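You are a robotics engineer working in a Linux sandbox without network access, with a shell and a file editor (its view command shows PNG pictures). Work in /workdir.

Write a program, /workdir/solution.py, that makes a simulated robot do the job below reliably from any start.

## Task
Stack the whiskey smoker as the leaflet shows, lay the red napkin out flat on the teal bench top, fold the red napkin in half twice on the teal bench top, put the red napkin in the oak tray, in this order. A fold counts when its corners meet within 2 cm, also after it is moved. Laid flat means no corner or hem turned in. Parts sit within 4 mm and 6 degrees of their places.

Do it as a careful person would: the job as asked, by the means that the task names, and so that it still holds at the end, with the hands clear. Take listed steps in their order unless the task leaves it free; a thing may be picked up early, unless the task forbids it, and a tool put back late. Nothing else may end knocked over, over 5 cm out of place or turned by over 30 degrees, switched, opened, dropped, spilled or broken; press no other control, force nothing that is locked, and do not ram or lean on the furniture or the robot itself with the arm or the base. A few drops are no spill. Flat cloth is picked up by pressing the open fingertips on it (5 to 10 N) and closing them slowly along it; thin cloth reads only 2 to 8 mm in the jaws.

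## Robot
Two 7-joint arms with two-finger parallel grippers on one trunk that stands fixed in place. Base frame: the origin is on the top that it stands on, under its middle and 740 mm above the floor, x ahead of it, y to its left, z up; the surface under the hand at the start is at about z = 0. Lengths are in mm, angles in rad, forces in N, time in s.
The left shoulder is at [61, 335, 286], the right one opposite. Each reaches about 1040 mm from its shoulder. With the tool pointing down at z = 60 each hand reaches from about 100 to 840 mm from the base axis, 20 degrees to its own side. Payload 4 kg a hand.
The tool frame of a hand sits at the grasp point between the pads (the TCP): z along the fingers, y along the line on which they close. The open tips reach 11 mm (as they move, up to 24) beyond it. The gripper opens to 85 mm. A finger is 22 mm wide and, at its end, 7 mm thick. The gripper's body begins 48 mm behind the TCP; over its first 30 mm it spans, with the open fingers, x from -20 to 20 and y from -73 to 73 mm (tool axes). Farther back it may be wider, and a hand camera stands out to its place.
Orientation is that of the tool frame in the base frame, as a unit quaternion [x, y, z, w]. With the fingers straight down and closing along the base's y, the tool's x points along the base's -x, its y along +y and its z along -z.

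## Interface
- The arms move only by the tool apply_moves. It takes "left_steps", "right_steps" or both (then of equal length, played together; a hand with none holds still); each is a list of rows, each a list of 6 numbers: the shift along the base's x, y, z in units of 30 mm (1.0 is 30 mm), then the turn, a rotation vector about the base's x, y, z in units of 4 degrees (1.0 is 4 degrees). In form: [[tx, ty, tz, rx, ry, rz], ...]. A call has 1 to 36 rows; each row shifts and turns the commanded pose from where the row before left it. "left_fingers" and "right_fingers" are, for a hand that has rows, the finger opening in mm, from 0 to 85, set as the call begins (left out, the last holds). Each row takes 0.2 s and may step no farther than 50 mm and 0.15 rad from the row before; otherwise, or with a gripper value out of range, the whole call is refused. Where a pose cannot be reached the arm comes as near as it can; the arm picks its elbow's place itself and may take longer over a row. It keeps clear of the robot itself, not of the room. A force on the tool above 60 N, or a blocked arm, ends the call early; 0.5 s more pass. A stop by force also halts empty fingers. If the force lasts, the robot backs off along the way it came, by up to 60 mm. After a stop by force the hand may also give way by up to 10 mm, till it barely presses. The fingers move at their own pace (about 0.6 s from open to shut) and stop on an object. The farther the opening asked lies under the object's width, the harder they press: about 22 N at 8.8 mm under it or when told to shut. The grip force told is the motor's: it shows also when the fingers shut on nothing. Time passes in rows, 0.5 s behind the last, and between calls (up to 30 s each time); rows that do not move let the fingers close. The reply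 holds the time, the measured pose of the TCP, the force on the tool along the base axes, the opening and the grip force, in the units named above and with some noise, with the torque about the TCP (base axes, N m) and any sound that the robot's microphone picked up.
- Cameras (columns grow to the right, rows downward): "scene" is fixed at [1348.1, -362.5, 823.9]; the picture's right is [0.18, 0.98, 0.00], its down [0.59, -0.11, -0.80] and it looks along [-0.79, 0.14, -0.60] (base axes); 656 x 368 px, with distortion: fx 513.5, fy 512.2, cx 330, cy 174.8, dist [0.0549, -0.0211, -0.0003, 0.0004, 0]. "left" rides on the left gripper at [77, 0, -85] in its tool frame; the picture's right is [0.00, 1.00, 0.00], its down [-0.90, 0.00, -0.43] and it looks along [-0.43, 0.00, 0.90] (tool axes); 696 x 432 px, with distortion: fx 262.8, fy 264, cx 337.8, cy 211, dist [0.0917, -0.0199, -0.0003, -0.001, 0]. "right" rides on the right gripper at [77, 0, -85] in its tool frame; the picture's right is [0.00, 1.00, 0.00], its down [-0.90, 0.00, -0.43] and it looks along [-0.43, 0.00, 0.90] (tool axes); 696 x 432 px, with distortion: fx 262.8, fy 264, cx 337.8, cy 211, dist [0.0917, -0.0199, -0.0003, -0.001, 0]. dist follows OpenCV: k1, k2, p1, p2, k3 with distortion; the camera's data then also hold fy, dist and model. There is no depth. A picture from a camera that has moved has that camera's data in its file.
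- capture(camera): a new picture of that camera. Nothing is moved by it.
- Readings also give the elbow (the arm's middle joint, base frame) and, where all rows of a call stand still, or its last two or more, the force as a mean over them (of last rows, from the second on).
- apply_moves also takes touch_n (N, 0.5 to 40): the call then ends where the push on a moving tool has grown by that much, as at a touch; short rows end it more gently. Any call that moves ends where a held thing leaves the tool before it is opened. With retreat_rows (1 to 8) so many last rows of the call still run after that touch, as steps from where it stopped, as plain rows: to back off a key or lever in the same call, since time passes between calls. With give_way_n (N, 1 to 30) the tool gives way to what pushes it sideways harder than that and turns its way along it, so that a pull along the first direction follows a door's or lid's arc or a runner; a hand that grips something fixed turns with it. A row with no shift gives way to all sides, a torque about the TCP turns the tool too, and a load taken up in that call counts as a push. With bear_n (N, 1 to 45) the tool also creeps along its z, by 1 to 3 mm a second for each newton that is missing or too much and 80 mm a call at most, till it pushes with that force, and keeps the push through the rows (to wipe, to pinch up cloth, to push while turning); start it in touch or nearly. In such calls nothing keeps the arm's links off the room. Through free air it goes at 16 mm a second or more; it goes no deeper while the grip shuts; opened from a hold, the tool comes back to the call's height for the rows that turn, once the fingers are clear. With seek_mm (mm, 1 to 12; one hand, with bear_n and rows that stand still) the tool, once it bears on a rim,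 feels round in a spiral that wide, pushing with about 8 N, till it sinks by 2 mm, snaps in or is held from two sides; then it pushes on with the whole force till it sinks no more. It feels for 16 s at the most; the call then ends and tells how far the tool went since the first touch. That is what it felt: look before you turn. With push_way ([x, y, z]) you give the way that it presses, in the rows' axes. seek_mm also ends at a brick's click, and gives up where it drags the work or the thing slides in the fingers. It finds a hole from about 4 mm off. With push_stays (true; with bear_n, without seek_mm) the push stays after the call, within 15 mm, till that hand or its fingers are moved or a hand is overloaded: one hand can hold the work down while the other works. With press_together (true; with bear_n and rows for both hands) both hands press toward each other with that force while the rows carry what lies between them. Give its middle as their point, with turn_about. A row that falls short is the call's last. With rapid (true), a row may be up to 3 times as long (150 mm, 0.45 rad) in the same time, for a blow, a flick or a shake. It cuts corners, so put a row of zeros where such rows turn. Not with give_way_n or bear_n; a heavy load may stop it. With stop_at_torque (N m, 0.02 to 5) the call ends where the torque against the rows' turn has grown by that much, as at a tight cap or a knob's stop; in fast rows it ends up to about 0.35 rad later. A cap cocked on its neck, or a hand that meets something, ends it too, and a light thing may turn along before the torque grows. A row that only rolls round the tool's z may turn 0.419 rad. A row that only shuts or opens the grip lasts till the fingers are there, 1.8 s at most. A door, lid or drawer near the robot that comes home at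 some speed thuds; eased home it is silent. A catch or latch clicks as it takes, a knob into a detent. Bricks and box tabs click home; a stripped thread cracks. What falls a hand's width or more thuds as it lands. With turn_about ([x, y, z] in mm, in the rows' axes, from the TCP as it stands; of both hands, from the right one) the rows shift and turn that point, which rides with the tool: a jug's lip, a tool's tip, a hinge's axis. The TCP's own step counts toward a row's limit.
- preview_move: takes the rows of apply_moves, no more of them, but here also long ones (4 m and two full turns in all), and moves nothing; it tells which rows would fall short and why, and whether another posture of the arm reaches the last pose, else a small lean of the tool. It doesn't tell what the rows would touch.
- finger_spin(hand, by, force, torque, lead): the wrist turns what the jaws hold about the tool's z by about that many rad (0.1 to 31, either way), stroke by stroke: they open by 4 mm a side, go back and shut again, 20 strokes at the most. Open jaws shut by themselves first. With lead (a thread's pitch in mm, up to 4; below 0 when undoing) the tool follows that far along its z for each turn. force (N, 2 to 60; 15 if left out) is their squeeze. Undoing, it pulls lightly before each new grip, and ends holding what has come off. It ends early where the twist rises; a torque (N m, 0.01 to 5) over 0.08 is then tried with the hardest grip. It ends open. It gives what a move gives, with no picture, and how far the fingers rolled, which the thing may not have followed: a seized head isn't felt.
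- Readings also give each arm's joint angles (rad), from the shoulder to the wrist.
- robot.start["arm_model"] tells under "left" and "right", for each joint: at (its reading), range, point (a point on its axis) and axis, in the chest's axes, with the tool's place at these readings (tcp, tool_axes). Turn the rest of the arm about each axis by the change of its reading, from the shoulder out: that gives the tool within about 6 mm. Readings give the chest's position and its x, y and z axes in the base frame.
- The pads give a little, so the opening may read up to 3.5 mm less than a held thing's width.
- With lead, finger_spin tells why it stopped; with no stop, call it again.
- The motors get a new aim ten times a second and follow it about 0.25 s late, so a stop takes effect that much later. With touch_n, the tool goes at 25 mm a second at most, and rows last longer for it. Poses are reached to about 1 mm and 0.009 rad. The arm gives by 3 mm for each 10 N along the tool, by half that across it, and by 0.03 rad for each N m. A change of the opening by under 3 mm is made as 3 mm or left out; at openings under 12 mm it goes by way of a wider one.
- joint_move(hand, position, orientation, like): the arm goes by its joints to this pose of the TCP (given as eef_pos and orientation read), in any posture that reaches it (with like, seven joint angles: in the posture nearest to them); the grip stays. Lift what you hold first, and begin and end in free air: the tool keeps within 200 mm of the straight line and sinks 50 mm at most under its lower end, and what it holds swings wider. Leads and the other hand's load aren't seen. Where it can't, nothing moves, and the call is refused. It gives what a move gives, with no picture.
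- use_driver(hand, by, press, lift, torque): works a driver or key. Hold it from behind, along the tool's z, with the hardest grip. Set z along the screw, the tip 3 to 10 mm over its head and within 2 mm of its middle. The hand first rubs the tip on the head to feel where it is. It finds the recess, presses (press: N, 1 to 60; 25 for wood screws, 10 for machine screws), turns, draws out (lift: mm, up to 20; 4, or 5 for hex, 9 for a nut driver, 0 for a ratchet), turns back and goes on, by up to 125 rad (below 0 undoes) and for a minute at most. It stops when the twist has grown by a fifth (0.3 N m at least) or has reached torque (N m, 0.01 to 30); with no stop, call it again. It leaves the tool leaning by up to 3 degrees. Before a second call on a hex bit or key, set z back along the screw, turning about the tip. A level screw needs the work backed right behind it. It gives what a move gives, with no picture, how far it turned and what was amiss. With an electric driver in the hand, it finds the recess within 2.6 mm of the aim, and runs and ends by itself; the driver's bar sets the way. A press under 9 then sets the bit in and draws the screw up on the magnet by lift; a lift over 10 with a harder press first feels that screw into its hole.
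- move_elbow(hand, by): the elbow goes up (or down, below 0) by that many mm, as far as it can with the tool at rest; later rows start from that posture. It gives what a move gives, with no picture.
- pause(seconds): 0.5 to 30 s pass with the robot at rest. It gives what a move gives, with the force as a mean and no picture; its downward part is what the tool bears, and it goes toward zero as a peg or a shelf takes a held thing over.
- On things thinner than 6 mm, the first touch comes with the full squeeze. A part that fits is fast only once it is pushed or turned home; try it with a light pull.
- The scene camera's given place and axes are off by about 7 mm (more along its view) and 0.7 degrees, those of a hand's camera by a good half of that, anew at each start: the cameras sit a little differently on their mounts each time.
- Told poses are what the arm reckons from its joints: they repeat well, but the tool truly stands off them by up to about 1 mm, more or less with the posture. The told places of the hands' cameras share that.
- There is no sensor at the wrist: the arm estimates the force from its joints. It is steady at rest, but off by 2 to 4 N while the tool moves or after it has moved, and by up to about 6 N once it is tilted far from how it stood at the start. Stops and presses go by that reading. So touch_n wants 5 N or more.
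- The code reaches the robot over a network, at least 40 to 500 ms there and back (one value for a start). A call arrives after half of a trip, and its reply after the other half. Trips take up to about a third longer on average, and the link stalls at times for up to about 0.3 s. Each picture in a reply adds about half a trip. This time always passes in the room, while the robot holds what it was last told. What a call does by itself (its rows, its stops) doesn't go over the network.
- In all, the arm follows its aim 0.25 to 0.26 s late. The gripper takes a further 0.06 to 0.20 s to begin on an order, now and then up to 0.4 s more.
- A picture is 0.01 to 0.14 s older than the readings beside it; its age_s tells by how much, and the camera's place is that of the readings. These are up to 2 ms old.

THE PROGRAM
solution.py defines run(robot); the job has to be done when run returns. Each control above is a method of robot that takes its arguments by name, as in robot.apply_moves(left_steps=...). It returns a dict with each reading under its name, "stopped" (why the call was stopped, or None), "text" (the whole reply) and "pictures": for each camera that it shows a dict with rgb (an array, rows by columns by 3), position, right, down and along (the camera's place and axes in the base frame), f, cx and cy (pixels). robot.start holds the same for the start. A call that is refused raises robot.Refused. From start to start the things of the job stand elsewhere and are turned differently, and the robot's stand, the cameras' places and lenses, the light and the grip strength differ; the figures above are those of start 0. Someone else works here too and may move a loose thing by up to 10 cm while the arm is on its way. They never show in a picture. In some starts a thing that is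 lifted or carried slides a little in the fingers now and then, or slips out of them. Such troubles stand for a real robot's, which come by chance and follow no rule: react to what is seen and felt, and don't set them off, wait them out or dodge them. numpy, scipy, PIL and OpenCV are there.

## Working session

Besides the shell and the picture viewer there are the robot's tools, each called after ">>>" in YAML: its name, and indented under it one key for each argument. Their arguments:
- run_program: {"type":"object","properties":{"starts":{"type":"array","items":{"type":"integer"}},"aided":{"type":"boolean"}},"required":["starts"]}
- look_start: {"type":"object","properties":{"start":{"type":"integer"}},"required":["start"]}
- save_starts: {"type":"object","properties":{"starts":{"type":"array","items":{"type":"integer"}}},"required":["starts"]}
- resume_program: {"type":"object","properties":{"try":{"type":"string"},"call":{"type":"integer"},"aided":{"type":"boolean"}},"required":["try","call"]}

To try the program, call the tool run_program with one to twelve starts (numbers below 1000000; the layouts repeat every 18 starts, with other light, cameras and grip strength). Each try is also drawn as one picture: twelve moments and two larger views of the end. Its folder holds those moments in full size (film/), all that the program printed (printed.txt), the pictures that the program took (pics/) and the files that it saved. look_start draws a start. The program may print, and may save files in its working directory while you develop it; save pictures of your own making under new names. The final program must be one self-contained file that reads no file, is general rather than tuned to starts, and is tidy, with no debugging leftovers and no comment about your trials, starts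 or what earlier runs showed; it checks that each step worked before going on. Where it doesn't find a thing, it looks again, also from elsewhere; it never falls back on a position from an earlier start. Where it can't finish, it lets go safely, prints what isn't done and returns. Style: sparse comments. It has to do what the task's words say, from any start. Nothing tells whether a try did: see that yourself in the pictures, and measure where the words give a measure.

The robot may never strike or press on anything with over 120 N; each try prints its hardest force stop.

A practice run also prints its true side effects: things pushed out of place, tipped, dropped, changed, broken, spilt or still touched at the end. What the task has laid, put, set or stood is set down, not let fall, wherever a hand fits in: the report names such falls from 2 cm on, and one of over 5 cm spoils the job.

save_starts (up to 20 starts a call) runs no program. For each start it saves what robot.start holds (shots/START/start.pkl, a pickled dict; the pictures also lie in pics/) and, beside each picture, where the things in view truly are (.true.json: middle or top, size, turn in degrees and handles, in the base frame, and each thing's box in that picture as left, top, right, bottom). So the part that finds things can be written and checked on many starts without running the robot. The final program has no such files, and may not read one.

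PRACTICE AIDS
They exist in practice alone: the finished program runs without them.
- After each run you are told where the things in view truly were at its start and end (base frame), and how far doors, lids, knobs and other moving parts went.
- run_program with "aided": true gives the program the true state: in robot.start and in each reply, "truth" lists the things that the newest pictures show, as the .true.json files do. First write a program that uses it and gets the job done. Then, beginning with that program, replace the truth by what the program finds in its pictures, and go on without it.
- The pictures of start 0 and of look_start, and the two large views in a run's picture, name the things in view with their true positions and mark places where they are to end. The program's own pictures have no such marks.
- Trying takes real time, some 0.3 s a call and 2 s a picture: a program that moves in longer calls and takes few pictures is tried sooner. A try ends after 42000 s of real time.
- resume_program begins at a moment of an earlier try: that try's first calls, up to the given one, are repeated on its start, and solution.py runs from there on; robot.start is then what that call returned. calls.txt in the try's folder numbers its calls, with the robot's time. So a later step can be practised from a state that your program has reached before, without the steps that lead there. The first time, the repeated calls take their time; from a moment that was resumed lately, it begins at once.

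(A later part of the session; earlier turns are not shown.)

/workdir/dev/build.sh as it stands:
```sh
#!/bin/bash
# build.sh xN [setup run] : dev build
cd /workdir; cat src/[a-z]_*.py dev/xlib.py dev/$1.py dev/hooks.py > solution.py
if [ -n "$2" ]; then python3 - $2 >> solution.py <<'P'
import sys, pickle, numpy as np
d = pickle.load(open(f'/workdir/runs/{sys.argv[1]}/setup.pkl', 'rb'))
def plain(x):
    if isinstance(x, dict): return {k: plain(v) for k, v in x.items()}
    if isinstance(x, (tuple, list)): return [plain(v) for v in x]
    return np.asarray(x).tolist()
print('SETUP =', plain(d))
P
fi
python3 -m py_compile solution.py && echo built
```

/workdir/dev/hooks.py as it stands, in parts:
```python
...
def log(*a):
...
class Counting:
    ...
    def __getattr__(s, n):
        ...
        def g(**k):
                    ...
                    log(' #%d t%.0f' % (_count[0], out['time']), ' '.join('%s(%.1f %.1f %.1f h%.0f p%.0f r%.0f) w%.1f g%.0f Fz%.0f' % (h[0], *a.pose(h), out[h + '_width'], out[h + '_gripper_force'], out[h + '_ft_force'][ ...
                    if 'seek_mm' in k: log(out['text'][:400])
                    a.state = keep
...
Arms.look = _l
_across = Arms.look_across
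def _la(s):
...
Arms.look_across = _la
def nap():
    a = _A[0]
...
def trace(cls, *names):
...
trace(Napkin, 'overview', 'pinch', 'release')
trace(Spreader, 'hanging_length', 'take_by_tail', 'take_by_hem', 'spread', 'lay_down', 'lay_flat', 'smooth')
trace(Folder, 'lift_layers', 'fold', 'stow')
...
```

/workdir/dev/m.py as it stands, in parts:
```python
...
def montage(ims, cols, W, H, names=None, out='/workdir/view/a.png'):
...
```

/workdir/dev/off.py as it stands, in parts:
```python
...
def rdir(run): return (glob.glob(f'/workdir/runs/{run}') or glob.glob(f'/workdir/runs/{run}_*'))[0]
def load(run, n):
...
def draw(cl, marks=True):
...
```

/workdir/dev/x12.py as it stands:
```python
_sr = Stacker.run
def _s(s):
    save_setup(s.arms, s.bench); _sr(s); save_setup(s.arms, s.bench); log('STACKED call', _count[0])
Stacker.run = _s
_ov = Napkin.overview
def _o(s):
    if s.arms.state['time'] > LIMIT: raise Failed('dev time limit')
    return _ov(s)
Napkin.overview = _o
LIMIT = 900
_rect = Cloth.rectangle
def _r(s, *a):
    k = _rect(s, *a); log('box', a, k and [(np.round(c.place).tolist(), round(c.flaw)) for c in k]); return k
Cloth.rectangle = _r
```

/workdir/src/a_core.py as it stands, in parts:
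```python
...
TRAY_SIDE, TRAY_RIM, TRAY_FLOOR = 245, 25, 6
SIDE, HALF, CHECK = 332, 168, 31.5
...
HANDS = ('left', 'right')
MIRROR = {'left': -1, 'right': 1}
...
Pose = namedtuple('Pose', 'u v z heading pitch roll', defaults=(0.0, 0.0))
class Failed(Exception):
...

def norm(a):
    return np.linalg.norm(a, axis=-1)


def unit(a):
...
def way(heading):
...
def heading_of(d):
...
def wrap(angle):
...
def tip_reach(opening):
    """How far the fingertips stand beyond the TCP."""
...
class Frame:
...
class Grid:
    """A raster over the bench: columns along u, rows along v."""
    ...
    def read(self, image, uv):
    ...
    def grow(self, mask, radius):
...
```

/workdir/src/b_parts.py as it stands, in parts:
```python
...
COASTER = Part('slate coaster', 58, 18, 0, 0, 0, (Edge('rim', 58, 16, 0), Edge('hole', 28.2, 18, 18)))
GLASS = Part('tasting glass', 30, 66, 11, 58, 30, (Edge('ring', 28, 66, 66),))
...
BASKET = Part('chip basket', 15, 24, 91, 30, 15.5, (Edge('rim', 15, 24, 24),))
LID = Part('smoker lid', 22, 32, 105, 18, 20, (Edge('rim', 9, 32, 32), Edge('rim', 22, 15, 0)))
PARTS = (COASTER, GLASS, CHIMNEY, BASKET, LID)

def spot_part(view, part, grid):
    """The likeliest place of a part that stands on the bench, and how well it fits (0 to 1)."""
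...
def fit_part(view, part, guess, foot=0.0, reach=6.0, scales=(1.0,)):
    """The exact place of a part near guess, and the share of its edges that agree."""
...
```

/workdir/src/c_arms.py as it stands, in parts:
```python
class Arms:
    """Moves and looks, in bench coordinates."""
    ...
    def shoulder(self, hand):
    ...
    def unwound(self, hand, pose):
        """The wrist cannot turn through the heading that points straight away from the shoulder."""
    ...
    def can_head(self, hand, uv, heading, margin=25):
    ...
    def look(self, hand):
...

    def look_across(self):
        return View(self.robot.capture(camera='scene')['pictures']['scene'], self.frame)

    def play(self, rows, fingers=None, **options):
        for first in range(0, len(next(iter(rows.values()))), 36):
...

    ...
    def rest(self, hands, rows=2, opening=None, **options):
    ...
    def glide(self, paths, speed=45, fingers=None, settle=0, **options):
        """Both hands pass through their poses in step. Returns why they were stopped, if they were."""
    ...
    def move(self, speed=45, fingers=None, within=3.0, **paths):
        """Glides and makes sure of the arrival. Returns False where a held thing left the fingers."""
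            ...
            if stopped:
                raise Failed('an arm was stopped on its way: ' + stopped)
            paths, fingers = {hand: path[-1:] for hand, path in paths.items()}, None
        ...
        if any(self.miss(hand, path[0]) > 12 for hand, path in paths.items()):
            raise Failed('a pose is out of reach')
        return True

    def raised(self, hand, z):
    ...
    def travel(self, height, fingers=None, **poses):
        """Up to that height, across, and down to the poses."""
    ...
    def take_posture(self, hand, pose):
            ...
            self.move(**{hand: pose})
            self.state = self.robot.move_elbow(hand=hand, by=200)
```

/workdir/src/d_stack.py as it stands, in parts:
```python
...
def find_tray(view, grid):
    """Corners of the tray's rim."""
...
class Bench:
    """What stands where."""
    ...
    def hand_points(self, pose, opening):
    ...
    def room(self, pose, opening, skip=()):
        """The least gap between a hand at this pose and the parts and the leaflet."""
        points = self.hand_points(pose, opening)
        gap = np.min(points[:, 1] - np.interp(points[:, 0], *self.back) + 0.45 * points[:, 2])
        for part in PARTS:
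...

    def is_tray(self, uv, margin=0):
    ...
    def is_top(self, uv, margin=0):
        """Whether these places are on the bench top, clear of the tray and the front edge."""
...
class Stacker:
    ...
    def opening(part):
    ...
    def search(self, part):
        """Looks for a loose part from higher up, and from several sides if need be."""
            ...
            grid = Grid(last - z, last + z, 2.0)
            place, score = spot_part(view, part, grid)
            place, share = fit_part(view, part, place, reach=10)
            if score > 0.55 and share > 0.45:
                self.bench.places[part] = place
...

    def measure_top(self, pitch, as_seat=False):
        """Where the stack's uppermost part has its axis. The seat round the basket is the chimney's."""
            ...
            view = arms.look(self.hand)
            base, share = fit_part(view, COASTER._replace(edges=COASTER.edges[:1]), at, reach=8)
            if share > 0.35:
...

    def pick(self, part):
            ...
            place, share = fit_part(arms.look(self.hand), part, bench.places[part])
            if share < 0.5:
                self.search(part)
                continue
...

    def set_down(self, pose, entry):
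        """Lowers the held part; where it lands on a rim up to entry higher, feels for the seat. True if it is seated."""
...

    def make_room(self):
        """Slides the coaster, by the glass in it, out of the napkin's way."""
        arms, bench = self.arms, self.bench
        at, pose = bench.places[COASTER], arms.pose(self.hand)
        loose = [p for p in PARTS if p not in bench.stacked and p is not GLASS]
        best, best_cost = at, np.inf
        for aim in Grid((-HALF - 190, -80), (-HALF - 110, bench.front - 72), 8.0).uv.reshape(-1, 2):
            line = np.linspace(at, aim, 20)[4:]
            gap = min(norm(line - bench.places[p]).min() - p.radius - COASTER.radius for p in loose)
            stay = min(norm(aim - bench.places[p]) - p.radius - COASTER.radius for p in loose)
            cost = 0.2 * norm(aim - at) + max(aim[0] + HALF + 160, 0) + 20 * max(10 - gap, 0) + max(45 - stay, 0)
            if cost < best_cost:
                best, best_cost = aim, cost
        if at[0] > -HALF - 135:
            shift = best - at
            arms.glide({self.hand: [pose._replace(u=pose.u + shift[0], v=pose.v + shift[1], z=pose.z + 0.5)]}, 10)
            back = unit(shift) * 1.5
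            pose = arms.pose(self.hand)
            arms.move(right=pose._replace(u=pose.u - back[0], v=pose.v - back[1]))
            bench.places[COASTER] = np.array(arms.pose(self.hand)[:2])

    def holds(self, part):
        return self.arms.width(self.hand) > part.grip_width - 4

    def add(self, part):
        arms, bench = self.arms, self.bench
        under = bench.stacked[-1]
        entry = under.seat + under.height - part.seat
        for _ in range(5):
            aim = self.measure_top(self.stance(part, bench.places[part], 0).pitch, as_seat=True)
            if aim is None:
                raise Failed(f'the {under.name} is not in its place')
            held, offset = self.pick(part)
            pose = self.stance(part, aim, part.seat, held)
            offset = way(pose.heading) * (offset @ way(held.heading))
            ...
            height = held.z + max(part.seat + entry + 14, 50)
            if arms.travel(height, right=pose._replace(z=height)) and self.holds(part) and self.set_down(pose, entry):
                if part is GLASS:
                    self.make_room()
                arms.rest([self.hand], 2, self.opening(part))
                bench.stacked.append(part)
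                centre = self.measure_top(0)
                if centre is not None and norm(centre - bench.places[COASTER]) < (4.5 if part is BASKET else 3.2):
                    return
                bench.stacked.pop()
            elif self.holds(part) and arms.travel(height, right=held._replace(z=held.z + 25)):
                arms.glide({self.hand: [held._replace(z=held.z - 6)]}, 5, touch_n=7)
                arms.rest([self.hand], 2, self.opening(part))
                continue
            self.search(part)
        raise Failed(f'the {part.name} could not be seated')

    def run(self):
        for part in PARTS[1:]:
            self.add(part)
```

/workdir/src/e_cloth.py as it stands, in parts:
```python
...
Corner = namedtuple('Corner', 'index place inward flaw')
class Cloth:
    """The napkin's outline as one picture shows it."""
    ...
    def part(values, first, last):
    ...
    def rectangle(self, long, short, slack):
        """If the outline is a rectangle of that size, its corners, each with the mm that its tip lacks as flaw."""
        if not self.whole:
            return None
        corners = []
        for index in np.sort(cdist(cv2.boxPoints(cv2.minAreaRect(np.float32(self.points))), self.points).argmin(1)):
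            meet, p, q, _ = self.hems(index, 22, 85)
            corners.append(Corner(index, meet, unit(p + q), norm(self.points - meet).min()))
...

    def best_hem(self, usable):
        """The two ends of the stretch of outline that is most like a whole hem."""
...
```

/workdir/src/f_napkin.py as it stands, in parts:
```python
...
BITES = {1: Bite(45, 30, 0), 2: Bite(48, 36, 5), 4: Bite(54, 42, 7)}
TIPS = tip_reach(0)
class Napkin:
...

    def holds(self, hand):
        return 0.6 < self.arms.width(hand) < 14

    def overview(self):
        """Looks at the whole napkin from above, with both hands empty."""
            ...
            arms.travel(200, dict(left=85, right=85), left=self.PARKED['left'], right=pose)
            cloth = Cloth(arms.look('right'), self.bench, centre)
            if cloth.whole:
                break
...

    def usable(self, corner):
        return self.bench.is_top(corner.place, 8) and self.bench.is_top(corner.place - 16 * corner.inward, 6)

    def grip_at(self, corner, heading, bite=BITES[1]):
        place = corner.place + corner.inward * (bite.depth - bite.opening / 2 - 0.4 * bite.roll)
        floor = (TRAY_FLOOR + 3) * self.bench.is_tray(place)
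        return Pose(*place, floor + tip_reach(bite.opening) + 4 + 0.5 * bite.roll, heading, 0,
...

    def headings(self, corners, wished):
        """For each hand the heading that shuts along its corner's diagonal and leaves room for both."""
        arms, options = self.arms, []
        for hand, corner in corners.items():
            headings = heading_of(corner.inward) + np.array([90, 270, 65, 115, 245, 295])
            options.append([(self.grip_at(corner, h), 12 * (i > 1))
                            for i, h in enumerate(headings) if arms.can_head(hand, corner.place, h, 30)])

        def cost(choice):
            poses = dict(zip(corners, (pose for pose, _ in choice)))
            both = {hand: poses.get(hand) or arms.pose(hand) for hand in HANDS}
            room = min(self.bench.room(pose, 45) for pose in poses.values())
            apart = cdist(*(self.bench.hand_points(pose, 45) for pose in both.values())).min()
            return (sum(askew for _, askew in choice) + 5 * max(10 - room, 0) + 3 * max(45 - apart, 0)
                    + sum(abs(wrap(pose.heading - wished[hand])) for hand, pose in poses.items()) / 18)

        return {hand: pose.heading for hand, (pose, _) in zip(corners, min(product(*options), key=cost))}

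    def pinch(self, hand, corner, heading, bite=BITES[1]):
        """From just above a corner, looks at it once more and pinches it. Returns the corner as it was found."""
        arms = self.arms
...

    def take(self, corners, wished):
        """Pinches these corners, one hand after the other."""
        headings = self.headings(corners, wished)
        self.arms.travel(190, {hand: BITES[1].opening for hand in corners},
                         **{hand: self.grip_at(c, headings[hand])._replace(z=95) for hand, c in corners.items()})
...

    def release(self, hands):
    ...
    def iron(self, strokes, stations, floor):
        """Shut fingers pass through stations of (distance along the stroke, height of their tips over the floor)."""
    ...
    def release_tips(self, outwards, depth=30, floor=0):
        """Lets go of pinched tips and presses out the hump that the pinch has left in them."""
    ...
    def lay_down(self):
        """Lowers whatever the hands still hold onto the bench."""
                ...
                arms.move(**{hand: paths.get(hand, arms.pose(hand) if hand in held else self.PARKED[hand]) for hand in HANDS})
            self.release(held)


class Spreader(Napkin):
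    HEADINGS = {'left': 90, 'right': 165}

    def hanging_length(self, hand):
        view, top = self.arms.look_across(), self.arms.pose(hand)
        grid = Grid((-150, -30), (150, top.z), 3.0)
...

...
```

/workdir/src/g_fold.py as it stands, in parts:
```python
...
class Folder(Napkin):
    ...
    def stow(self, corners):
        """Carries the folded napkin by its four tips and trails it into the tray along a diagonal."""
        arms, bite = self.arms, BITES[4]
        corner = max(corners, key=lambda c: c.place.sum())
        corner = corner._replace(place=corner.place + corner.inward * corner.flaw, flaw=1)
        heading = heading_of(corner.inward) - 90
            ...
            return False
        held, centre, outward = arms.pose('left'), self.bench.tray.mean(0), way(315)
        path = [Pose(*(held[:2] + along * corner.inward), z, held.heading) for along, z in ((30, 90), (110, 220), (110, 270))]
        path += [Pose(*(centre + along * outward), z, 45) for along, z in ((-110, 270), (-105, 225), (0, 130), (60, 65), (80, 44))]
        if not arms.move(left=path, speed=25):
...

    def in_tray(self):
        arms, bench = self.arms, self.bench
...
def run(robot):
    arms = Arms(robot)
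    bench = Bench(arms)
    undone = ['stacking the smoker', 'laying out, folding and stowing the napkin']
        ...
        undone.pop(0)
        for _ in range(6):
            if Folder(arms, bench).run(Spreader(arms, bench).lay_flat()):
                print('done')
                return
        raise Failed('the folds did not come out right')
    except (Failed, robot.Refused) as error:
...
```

```bash
cd /workdir; python3 - <<'E'
import re
def sub(p,a,b):
    s=open(p).read(); assert a in s,(p,a); open(p,'w').write(s.replace(a,b))
def between(p,a,b,new):
    s=open(p).read(); i=s.index(a); j=s.index(b,i) if b else len(s); open(p,'w').write(s[:i]+new+s[j:])
sub('src/a_core.py',"def norm(a):","class Blocked(Failed):\n    pass\n\n\ndef norm(a):")
c='src/c_arms.py'
sub(c,"raise Failed('an arm was","raise Blocked('an arm was"); sub(c,"raise Failed('a pose is","raise Blocked('a pose is")
between(c,"    def look_across","    def play","")
sub(c,"""            self.state = self.robot.move_elbow(hand=hand, by=200)
""","""            self.raise_elbow(hand)

    def raise_elbow(self, hand):
        try:
            self.state = self.robot.move_elbow(hand=hand, by=200)
        except self.robot.Refused:
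            pass
""")
d='src/d_stack.py'
sub(d,"+ 0.45 * points","+ 0.36 * points")
sub(d,"""            place, score = spot_part(view, part, grid)
            place, share = fit_part(view, part, place, reach=10)
            if score > 0.55 and share > 0.45:""","""            place, score = spot_part(view, part, grid)
            place, share = fit_part(view, COASTER_RIM if part is COASTER else part, place, reach=10)
            if score > 0.55 and share > 0.35:""")
sub(d,"fit_part(view, COASTER._replace(edges=COASTER.edges[:1]), at, reach=8)","fit_part(view, COASTER_RIM, at, reach=8)")
sub('src/b_parts.py',"PARTS = (COASTER,","COASTER_RIM = COASTER._replace(edges=COASTER.edges[:1])\nPARTS = (COASTER,")
between(d,"    def make_room","    def holds",'''    def make_room(self):
        """Pushes the coaster, with the glass in it, out of the napkin's way."""
        arms, bench = self.arms, self.bench
        loose = [p for p in PARTS if p not in bench.stacked]

        def pusher(centre, ahead, gap):
            return Pose(*(centre - gap * ahead), tip_reach(50) + 6, heading_of(ahead))

        def cost(aim):
            line, start = np.linspace(at, aim, 20)[4:], pusher(at, unit(aim - at), 76)
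            gap = min(norm(line - bench.places[p]).min() - p.radius - COASTER.radius for p in loose)
            stay = min(norm(aim - bench.places[p]) - p.radius - COASTER.radius for p in loose)
            return (0.2 * norm(aim - at) + max(aim[0] + HALF + 160, 0) + 20 * max(10 - gap, 0) + max(45 - stay, 0)
                    + 20 * max(8 - bench.room(start, 50, bench.stacked), 0)
                    + 500 * (not arms.can_head(self.hand, aim, start.heading, 20)))

        for _ in range(3):
            at = bench.places[COASTER]
            if at[0] < -HALF - 130:
                return
            aim = min(Grid((-HALF - 190, -80), (-HALF - 138, bench.front - 72), 8.0).uv.reshape(-1, 2), key=cost)
            ahead = unit(aim - at)
            start = pusher(at, ahead, 76)
            arms.travel(150, {self.hand: 50}, right=start._replace(z=70))
            arms.glide({self.hand: [start]}, 10, touch_n=8)
            if arms.pose(self.hand).z < start.z + 6:
                arms.move(right=[pusher(aim, ahead, 63), pusher(aim, ahead, 80)], speed=10)
                bench.places[COASTER] = aim
            arms.move(right=arms.raised(self.hand, 150))
            self.measure_top(0)
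        if bench.places[COASTER][0] > -HALF - 110:
            raise Failed('the coaster could not be moved aside')

''')
between(d,"            if arms.travel(height, right=pose._replace(z=height)) and self.holds","        raise Failed(f'the {part.name} could not be seated')",'''            if arms.travel(height, right=pose._replace(z=height)) and self.holds(part) and self.set_down(pose, entry):
                released = arms.pose(self.hand)
                arms.rest([self.hand], 2, self.opening(part))
                bench.stacked.append(part)
                centre = self.measure_top(0)
                if centre is not None and norm(centre - bench.places[COASTER]) < (4.5 if part is BASKET else 3.5):
                    return
                bench.stacked.pop()
                arms.move(right=released._replace(z=height + 30))
                arms.glide({self.hand: [released]}, 10, touch_n=9)
                arms.rest([self.hand], 3, max(part.grip_width - 12, 0))
            if self.holds(part) and arms.travel(height, right=held._replace(z=held.z + 25)):
                arms.glide({self.hand: [held._replace(z=held.z - 6)]}, 5, touch_n=7)
                arms.rest([self.hand], 2, self.opening(part))
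            else:
                self.search(part)
''')
sub(d,"""            self.add(part)
""","""            self.add(part)
            if part is GLASS:
                self.make_room()
""")
sub(d,"            if share < 0.5:\n                self.search(part)","            if share < 0.45:\n                self.search(part)")
e='src/e_cloth.py'
between(e,"    def best_hem",None,'''    def doubt(self, corner):
        """From 0 for what is surely one of the napkin's own corners to 8."""
        sides = [self.part(self.hemmed, corner.index + first, corner.index + first + 60) for first in (-72, 12)]
        return 0.6 * min(corner.flaw, 5) + 5 * (1 - np.mean(sides))

    def pair_doubt(self, a, b):
        """Low where the outline from corner a to corner b is one whole hem."""
        length, run = norm(a.place - b.place), (b.index - a.index) % len(self.points)
        whole = self.part(self.hemmed, a.index, a.index + run).mean() * (run < 1.15 * SIDE) * (length > SIDE - 35)
        return self.doubt(a) + self.doubt(b) - 4 * whole + max(SIDE - 15 - length, 0) / 50 + 6 * (length > SIDE + 40)
''')
f='src/f_napkin.py'
sub(f,"""            cloth = Cloth(arms.look('right'), self.bench, centre)
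""","""            for hand in HANDS if attempt == 0 else ():
                arms.raise_elbow(hand)
            cloth = Cloth(arms.look('right'), self.bench, centre)
""")
between(f,"    def usable","    def grip_at",'''    def usable(self, corner):
        """Whether both fingers find the bench top, or both the tray's floor, at a corner."""
        bench, fingers = self.bench, corner.place + np.outer((-16, 8, 34), corner.inward)
        return bench.is_tray(fingers, -34).all() or (not bench.is_tray(fingers, 20).any() and fingers[:, 1].max() < bench.front)

''')
between(f,"    def headings","    def pinch",'''    def headings(self, corners, wished):
        """For each hand the heading that shuts along its corner's diagonal and leaves room for both, and its cost."""
        arms, options = self.arms, []
        for hand, corner in corners.items():
            options.append([])
            for i, heading in enumerate(heading_of(corner.inward) + np.array([90, 270, 65, 115, 245, 295])):
                if arms.can_head(hand, corner.place, heading, 22):
                    pose = self.grip_at(corner, heading)
                    twist = np.clip((abs(wrap(heading - wished)) - 70) / 10, 0, 4) + abs(wrap(heading - wished)) / 500
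                    options[-1].append((pose, (i > 1) + twist + max(6 - self.bench.room(pose, 45), 0)))

        def cost(choice):
            poses = dict(zip(corners, (pose for pose, _ in choice)))
            apart = cdist(*(self.bench.hand_points(poses.get(hand, self.PARKED[hand]), 45) for hand in HANDS)).min()
            return sum(own for _, own in choice) + 0.5 * max(45 - apart, 0)

        best = min(product(*options), key=cost)
        return {hand: pose.heading for hand, (pose, _) in zip(corners, best)}, cost(best)

''')
sub(f,"""                return None
            pose = self.grip_at(""","""                return None
            if not self.usable(corner._replace(place=corner.place + 4 * corner.inward)):
                return None
            pose = self.grip_at(""")
sub(f,"""    def take(self, corners, wished):
        \"\"\"Pinches these corners, one hand after the other.\"\"\"
        headings = self.headings(corners, wished)
""","""    def take(self, corners, headings):
        \"\"\"Pinches these corners, one hand after the other.\"\"\"
""")
between(f,"class Spreader",None,'''    def recover(self):
        for hand in HANDS:
            self.arms.glide({hand: [self.arms.raised(hand, 120)]}, 20)
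            self.arms.raise_elbow(hand)
        self.lay_down()


class Spreader(Napkin):
    def best_pair(self, cloth, whim):
        """The two corners most likely to be neighbours, with the headings that will not twist them."""
        corners = [c for c in cloth.corners if self.usable(c)]
        pairs = [(cloth.pair_doubt(a, b) + whim * np.random.normal(), a, b)
                 for a, b in permutations(corners, 2) if norm(a.place - b.place) > 140]
        best, best_cost = None, 24
        for doubt, a, b in sorted(pairs, key=lambda pair: pair[0])[:12]:
            right, left = sorted((a, b), key=lambda c: c.place @ (1, 0.6))
            pair, line = {'left': left, 'right': right}, heading_of(left.place - right.place)
            if all(230 < norm(c.place - self.arms.shoulder(hand)) < 760 for hand, c in pair.items()):
                headings, cost = self.headings(pair, line)
                cost += doubt + abs(line - 90) / 60 - (a.place + b.place)[1] / 600
                if cost < best_cost:
                    best, best_cost = (pair, headings), cost
        return best

    def trail(self, cloth):
        """Picks the napkin up anywhere and draws it out across the bench."""
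        arms, bench, grid = self.arms, self.bench, cloth.grid
        hand = 'left' if cloth.middle[0] > -60 else 'right'
        reach = norm(grid.uv - arms.shoulder(hand))
        free = (bench.is_top(grid.uv, 45) | bench.is_tray(grid.uv, -60)) & (reach > 240) & (reach < 740)
        inside = grid.uv[free & grid.grow(cloth.mask, -12)]
        if not len(inside):
            raise Failed('no part of the napkin is within reach')
        holds = [c for c in cloth.corners if self.usable(c) and 240 < norm(c.place - arms.shoulder(hand)) < 740]
        holds += [Corner(0, inside[np.random.randint(len(inside))], way(0), 9) for _ in range(3)]
        hold = min(holds, key=lambda c: self.headings({hand: c}, 135)[1] + min(c.flaw, 6) + 4 * np.random.random())
        other = HANDS[hand == 'left']
        arms.travel(200, **{other: self.PARKED[other]})
        if self.take({hand: hold}, self.headings({hand: hold}, 135)[0]):
            up = arms.pose(hand)._replace(u=cloth.middle[0], v=cloth.middle[1], z=330)
            arms.move(**{hand: [up, Pose(-80, 90, 430, 135), Pose(-80, 90, 340, 135), Pose(100, -110, 45, 135)]}, speed=30)

    def hang(self):
        """Lifts the held corners and swings them abreast, keeping their distance."""
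        arms = self.arms
        starts = {hand: arms.pose(hand) for hand in HANDS}
        left, right = (np.array(starts[hand][:2]) for hand in HANDS)
        half, paths = norm(left - right) / 2, {hand: [] for hand in HANDS}
        for hand, k in product(HANDS, np.linspace(0, 1, 5)):
            end = arms.unwound(hand, Pose(-MIRROR[hand] * half, 60, 390, 90))
            middle = (1 - k) * (left + right) / 2 + k * np.array([0, 60])
            place = middle - MIRROR[hand] * half * way((1 - k) * heading_of(left - right) + k * 90)
            paths[hand].append(Pose(*place, 100 + 290 * k, (1 - k) * starts[hand].heading + k * end.heading))
        return arms.move(**paths)

    def spread(self, full_span):
        """Pulls the held napkin taut and draws it up over the bench's front edge."""
        arms, bench = self.arms, self.bench
        if not self.hang():
            return
        if not full_span:
            arms.glide({hand: [Pose(-MIRROR[hand] * (HALF + 8), 60, 390, 90)] for hand in HANDS}, 5, touch_n=6)
        half = (arms.pose('left').u - arms.pose('right').u) / 2 + (2 if full_span else -4)
        end = max(-155 - np.clip(145 - half, 0, 30), np.interp(-half + np.arange(-30, 31, 10), *bench.back).max() + 28)
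        paths = {}
        for hand in HANDS:
            u, sign = -MIRROR[hand] * half, MIRROR[hand]
            turn = next((t for t in (45, 60, 75) if bench.room(Pose(u - 13 * sign, end - 13, TIPS, 90 + sign * t), 0) > 3), 90)
            paths[hand] = [Pose(u, bench.front + 50, 390, 90), Pose(u, bench.front + 50, 150, 90), Pose(u, bench.front - 20, 70, 90),
                           Pose(u, end + 20, 55, 90 + sign * turn), Pose(u, end, 34, 90 + sign * turn)]
        if all(map(self.holds, HANDS)) and arms.move(speed=40, **paths) and abs(half - 146) < 12:
            self.release_tips({hand: unit(np.array([-MIRROR[hand], -1.0])) for hand in HANDS})

    def smooth(self, corner):
        """Strokes a tip that stands up outward and presses it down."""
        hand = 'left' if corner.place[0] > 0 else 'right'
        other = HANDS[hand == 'left']
        headings, cost = self.headings({hand: corner}, 135)
        if cost < 6:
            self.arms.travel(200, **{other: self.PARKED[other]})
            start = Pose(*corner.place, 95, headings[hand])
            self.arms.travel(190, {hand: 0}, **{hand: start})
            self.iron({hand: (start, -corner.inward)}, [(-corner.flaw - 24, 30), (-corner.flaw - 24, 5), (-7, 5), (-7, -2),
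                                                        (-7, -2.5), (-7, 9)], 0)

    def lay_flat(self):
        """Returns the corners of the flat napkin."""
        best, idle, smoothed = 0, 0, False
        for _ in range(20):
            cloth = self.overview()
            corners = cloth.rectangle(SIDE, SIDE, 13)
            if corners and all(map(self.usable, corners)):
                blunt = [c for c in corners if c.flaw > 10.5]
                if not blunt:
                    return corners
                if not smoothed and max(c.flaw for c in blunt) < 28:
                    for corner in blunt:
                        self.smooth(corner)
                    smoothed = True
                    continue
            idle = 0 if cloth.area > min(1.05 * best, 0.95 * SIDE ** 2) else idle + 1
            best, smoothed = max(best, cloth.area), False
            choice = self.best_pair(cloth, 0.8 * max(idle - 1, 0)) if idle < 5 else None
            if choice is None:
                best = 0
                self.trail(cloth)
            elif self.take(*choice):
                self.spread(abs(norm(choice[0]['left'].place - choice[0]['right'].place) - SIDE) < 10)
            self.lay_down()
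        raise Failed('the napkin could not be laid flat')
''')
s=open(f).read().replace("            self.release(held)\n\n\n    def recover","            self.release(held)\n\n    def recover"); open(f,'w').write(s)
g='src/g_fold.py'
sub(g,"""        arms, bite = self.arms, BITES[4]
""","""        arms, bite = self.arms, BITES[4]
        self.look_at_tray()
""")
sub(g,"""        held, centre, outward = arms.pose('left'), self.bench.tray.mean(0), way(315)
""","""        held, centre = arms.pose('left'), self.bench.tray.mean(0)
        outward = unit(max(self.bench.tray, key=lambda p: p @ way(315)) - centre)
""")
sub(g,"Pose(*(centre + along * outward), z, 45) for along, z in (","Pose(*(centre + along * outward), z, heading_of(outward) + 90)\n                 for along, z in (")
between(g,"    def in_tray","    def run",'''    def look_at_tray(self):
        arms, bench = self.arms, self.bench
        centre = bench.tray.mean(0)
        for shift, z in ((0, 330), (50, 400), (-30, 440)):
            arms.travel(200, {'left': 85}, left=Pose(centre[0] - 70, centre[1] + shift, z, 90, -5), right=self.PARKED['right'])
            view = arms.look('left')
            tray = find_tray(view, Grid(centre - 280, (centre[0] + 280, bench.front - 6), 2.0))
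            if tray is not None:
                bench.tray = tray
                return view
        raise Failed('the tray was not found')

    def in_tray(self):
        view = self.look_at_tray()
        cloth = Cloth(view, self.bench, self.bench.tray.mean(0), 200, TRAY_FLOOR + 4)
        return bool(cloth.rectangle(HALF, HALF, 25)) and all(
            cv2.pointPolygonTest(np.float32(self.bench.tray), p.tolist(), False) > 0 for p in cloth.points[::10])

''')
sub(g,"""        for _ in range(6):
            if Folder(arms, bench).run(Spreader(arms, bench).lay_flat()):
                print('done')
                return
""","""        spreader, folder = Spreader(arms, bench), Folder(arms, bench)
        for _ in range(8):
            try:
                if folder.run(spreader.lay_flat()):
                    print('done')
                    return
            except Blocked:
                spreader.recover()
""")
sub(g,"""    arms = Arms(robot)
""","""    np.random.seed(0)
    arms = Arms(robot)
""")
h='dev/hooks.py'
between(h,"_across = Arms.look_across","def nap()","")
sub(h,"trace(Spreader, 'hanging_length', 'take_by_tail', 'take_by_hem', 'spread',","trace(Spreader, 'trail', 'take', 'spread', 'recover',")
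sub(h,"                    if 'seek_mm' in k:","                    if n == 'move_elbow' or 'blocked' in (out['stopped'] or ''): log('   J', [np.round(out[h + '_joint angles'], 1).tolist() for h in (hs if n == 'move_elbow' else HANDS)], 'was', np.round(keep[hs[0] + '_joint angles'], 1).tolist())\n                    if 'seek_mm' in k:")
between(h,"    arms.look_across()",None,"")
E
cd dev; cat > t20.py <<'E'
from off import *
import re
ims=[];names=[]
for r in ('036_start101','036_start102','036_start105','036_start106'):
    d=pickle.load(open(rdir(r)+'/setup.pkl','rb'))
    arms=Arms.__new__(Arms); arms.frame=Frame(*d['frame']); arms.shoulders={'left': np.array([61, 335, 286.]), 'right': np.array([61, -335, 286.])}
    b=Bench(arms); b.places={p:np.array(d['places'][p.name]) for p in PARTS}; b.front,b.tray,b.back=d['front'],d['tray'],d['back']; b.stacked=list(PARTS)
    s=Spreader(arms,b)
    for line in open(rdir(r)+'/log.txt'):
        m = re.match(r'\s*look right v(\d+) overview', line)
        if m:
            v=load(r,int(m[1])); c=Cloth(v,b)
            k=c.rectangle(SIDE,SIDE,13)
            if not c.whole or k and max(x.flaw for x in k)<=10.5 and all(map(s.usable,k)): print('flat' if c.whole else 'part',r[-3:],m[1],end='; '); continue
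            t=time.time(); ch=s.best_pair(c,0); im=draw(c,False)
            if ch:
                for h,x in ch[0].items():
                    P=lambda p: tuple(np.int32(p+300).tolist()); cv2.arrowedLine(im,P(x.place-40*way(ch[1][h])),P(x.place+40*way(ch[1][h])),(0,255,255) if h=='left' else (255,0,255),5,tipLength=0.3)
            ims.append(im); names.append(r[-3:]+' '+m[1])
print(time.time()-t); montage(ims,8,240,240,names)
E
python3 t20.py
```

```text
part 101 041; flat 101 063; flat 102 054; part 105 037; flat 105 041; flat 105 044; flat 105 048; flat 105 051; part 106 032; 0.13538789749145508
```

View /workdir/view/a.png

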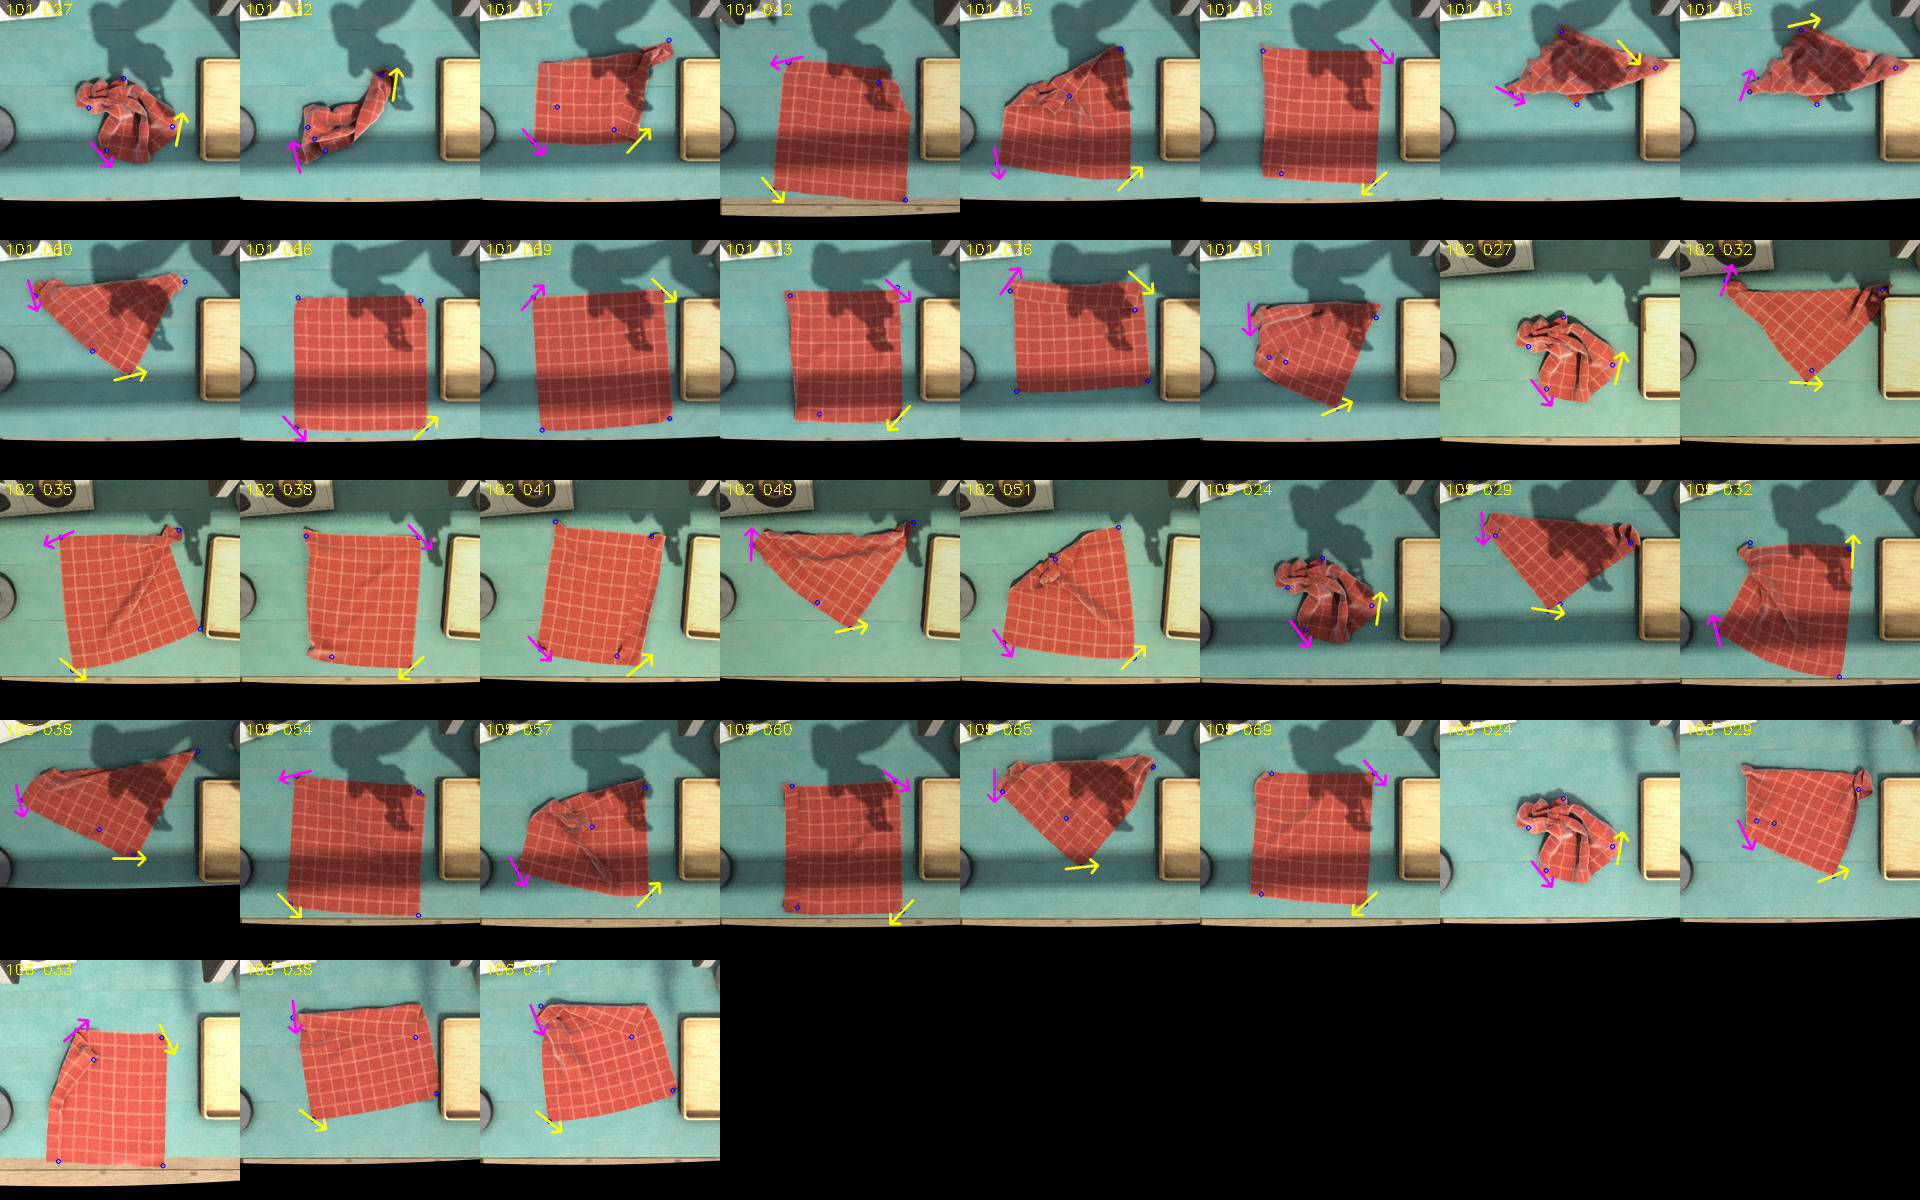

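```bash
cd /workdir; python3 - <<'E'
def sub(p,a,b):
    s=open(p).read(); assert a in s,(p,a); open(p,'w').write(s.replace(a,b))
f='src/f_napkin.py'
sub(f,"np.interp(-half + np.arange(-30, 31, 10), *bench.back)","np.interp(-half + np.arange(-45, 16, 10), *bench.back)")
sub(f,"u, sign = -MIRROR[hand] * half, MIRROR[hand]","u, sign = -MIRROR[hand] * half - 15, MIRROR[hand]")
E
sed -i 's/^LIMIT = 900/LIMIT = 620/' dev/x12.py; dev/build.sh x12; python3 -m pyflakes solution.py 2>/dev/null | head
```

```text
built
```

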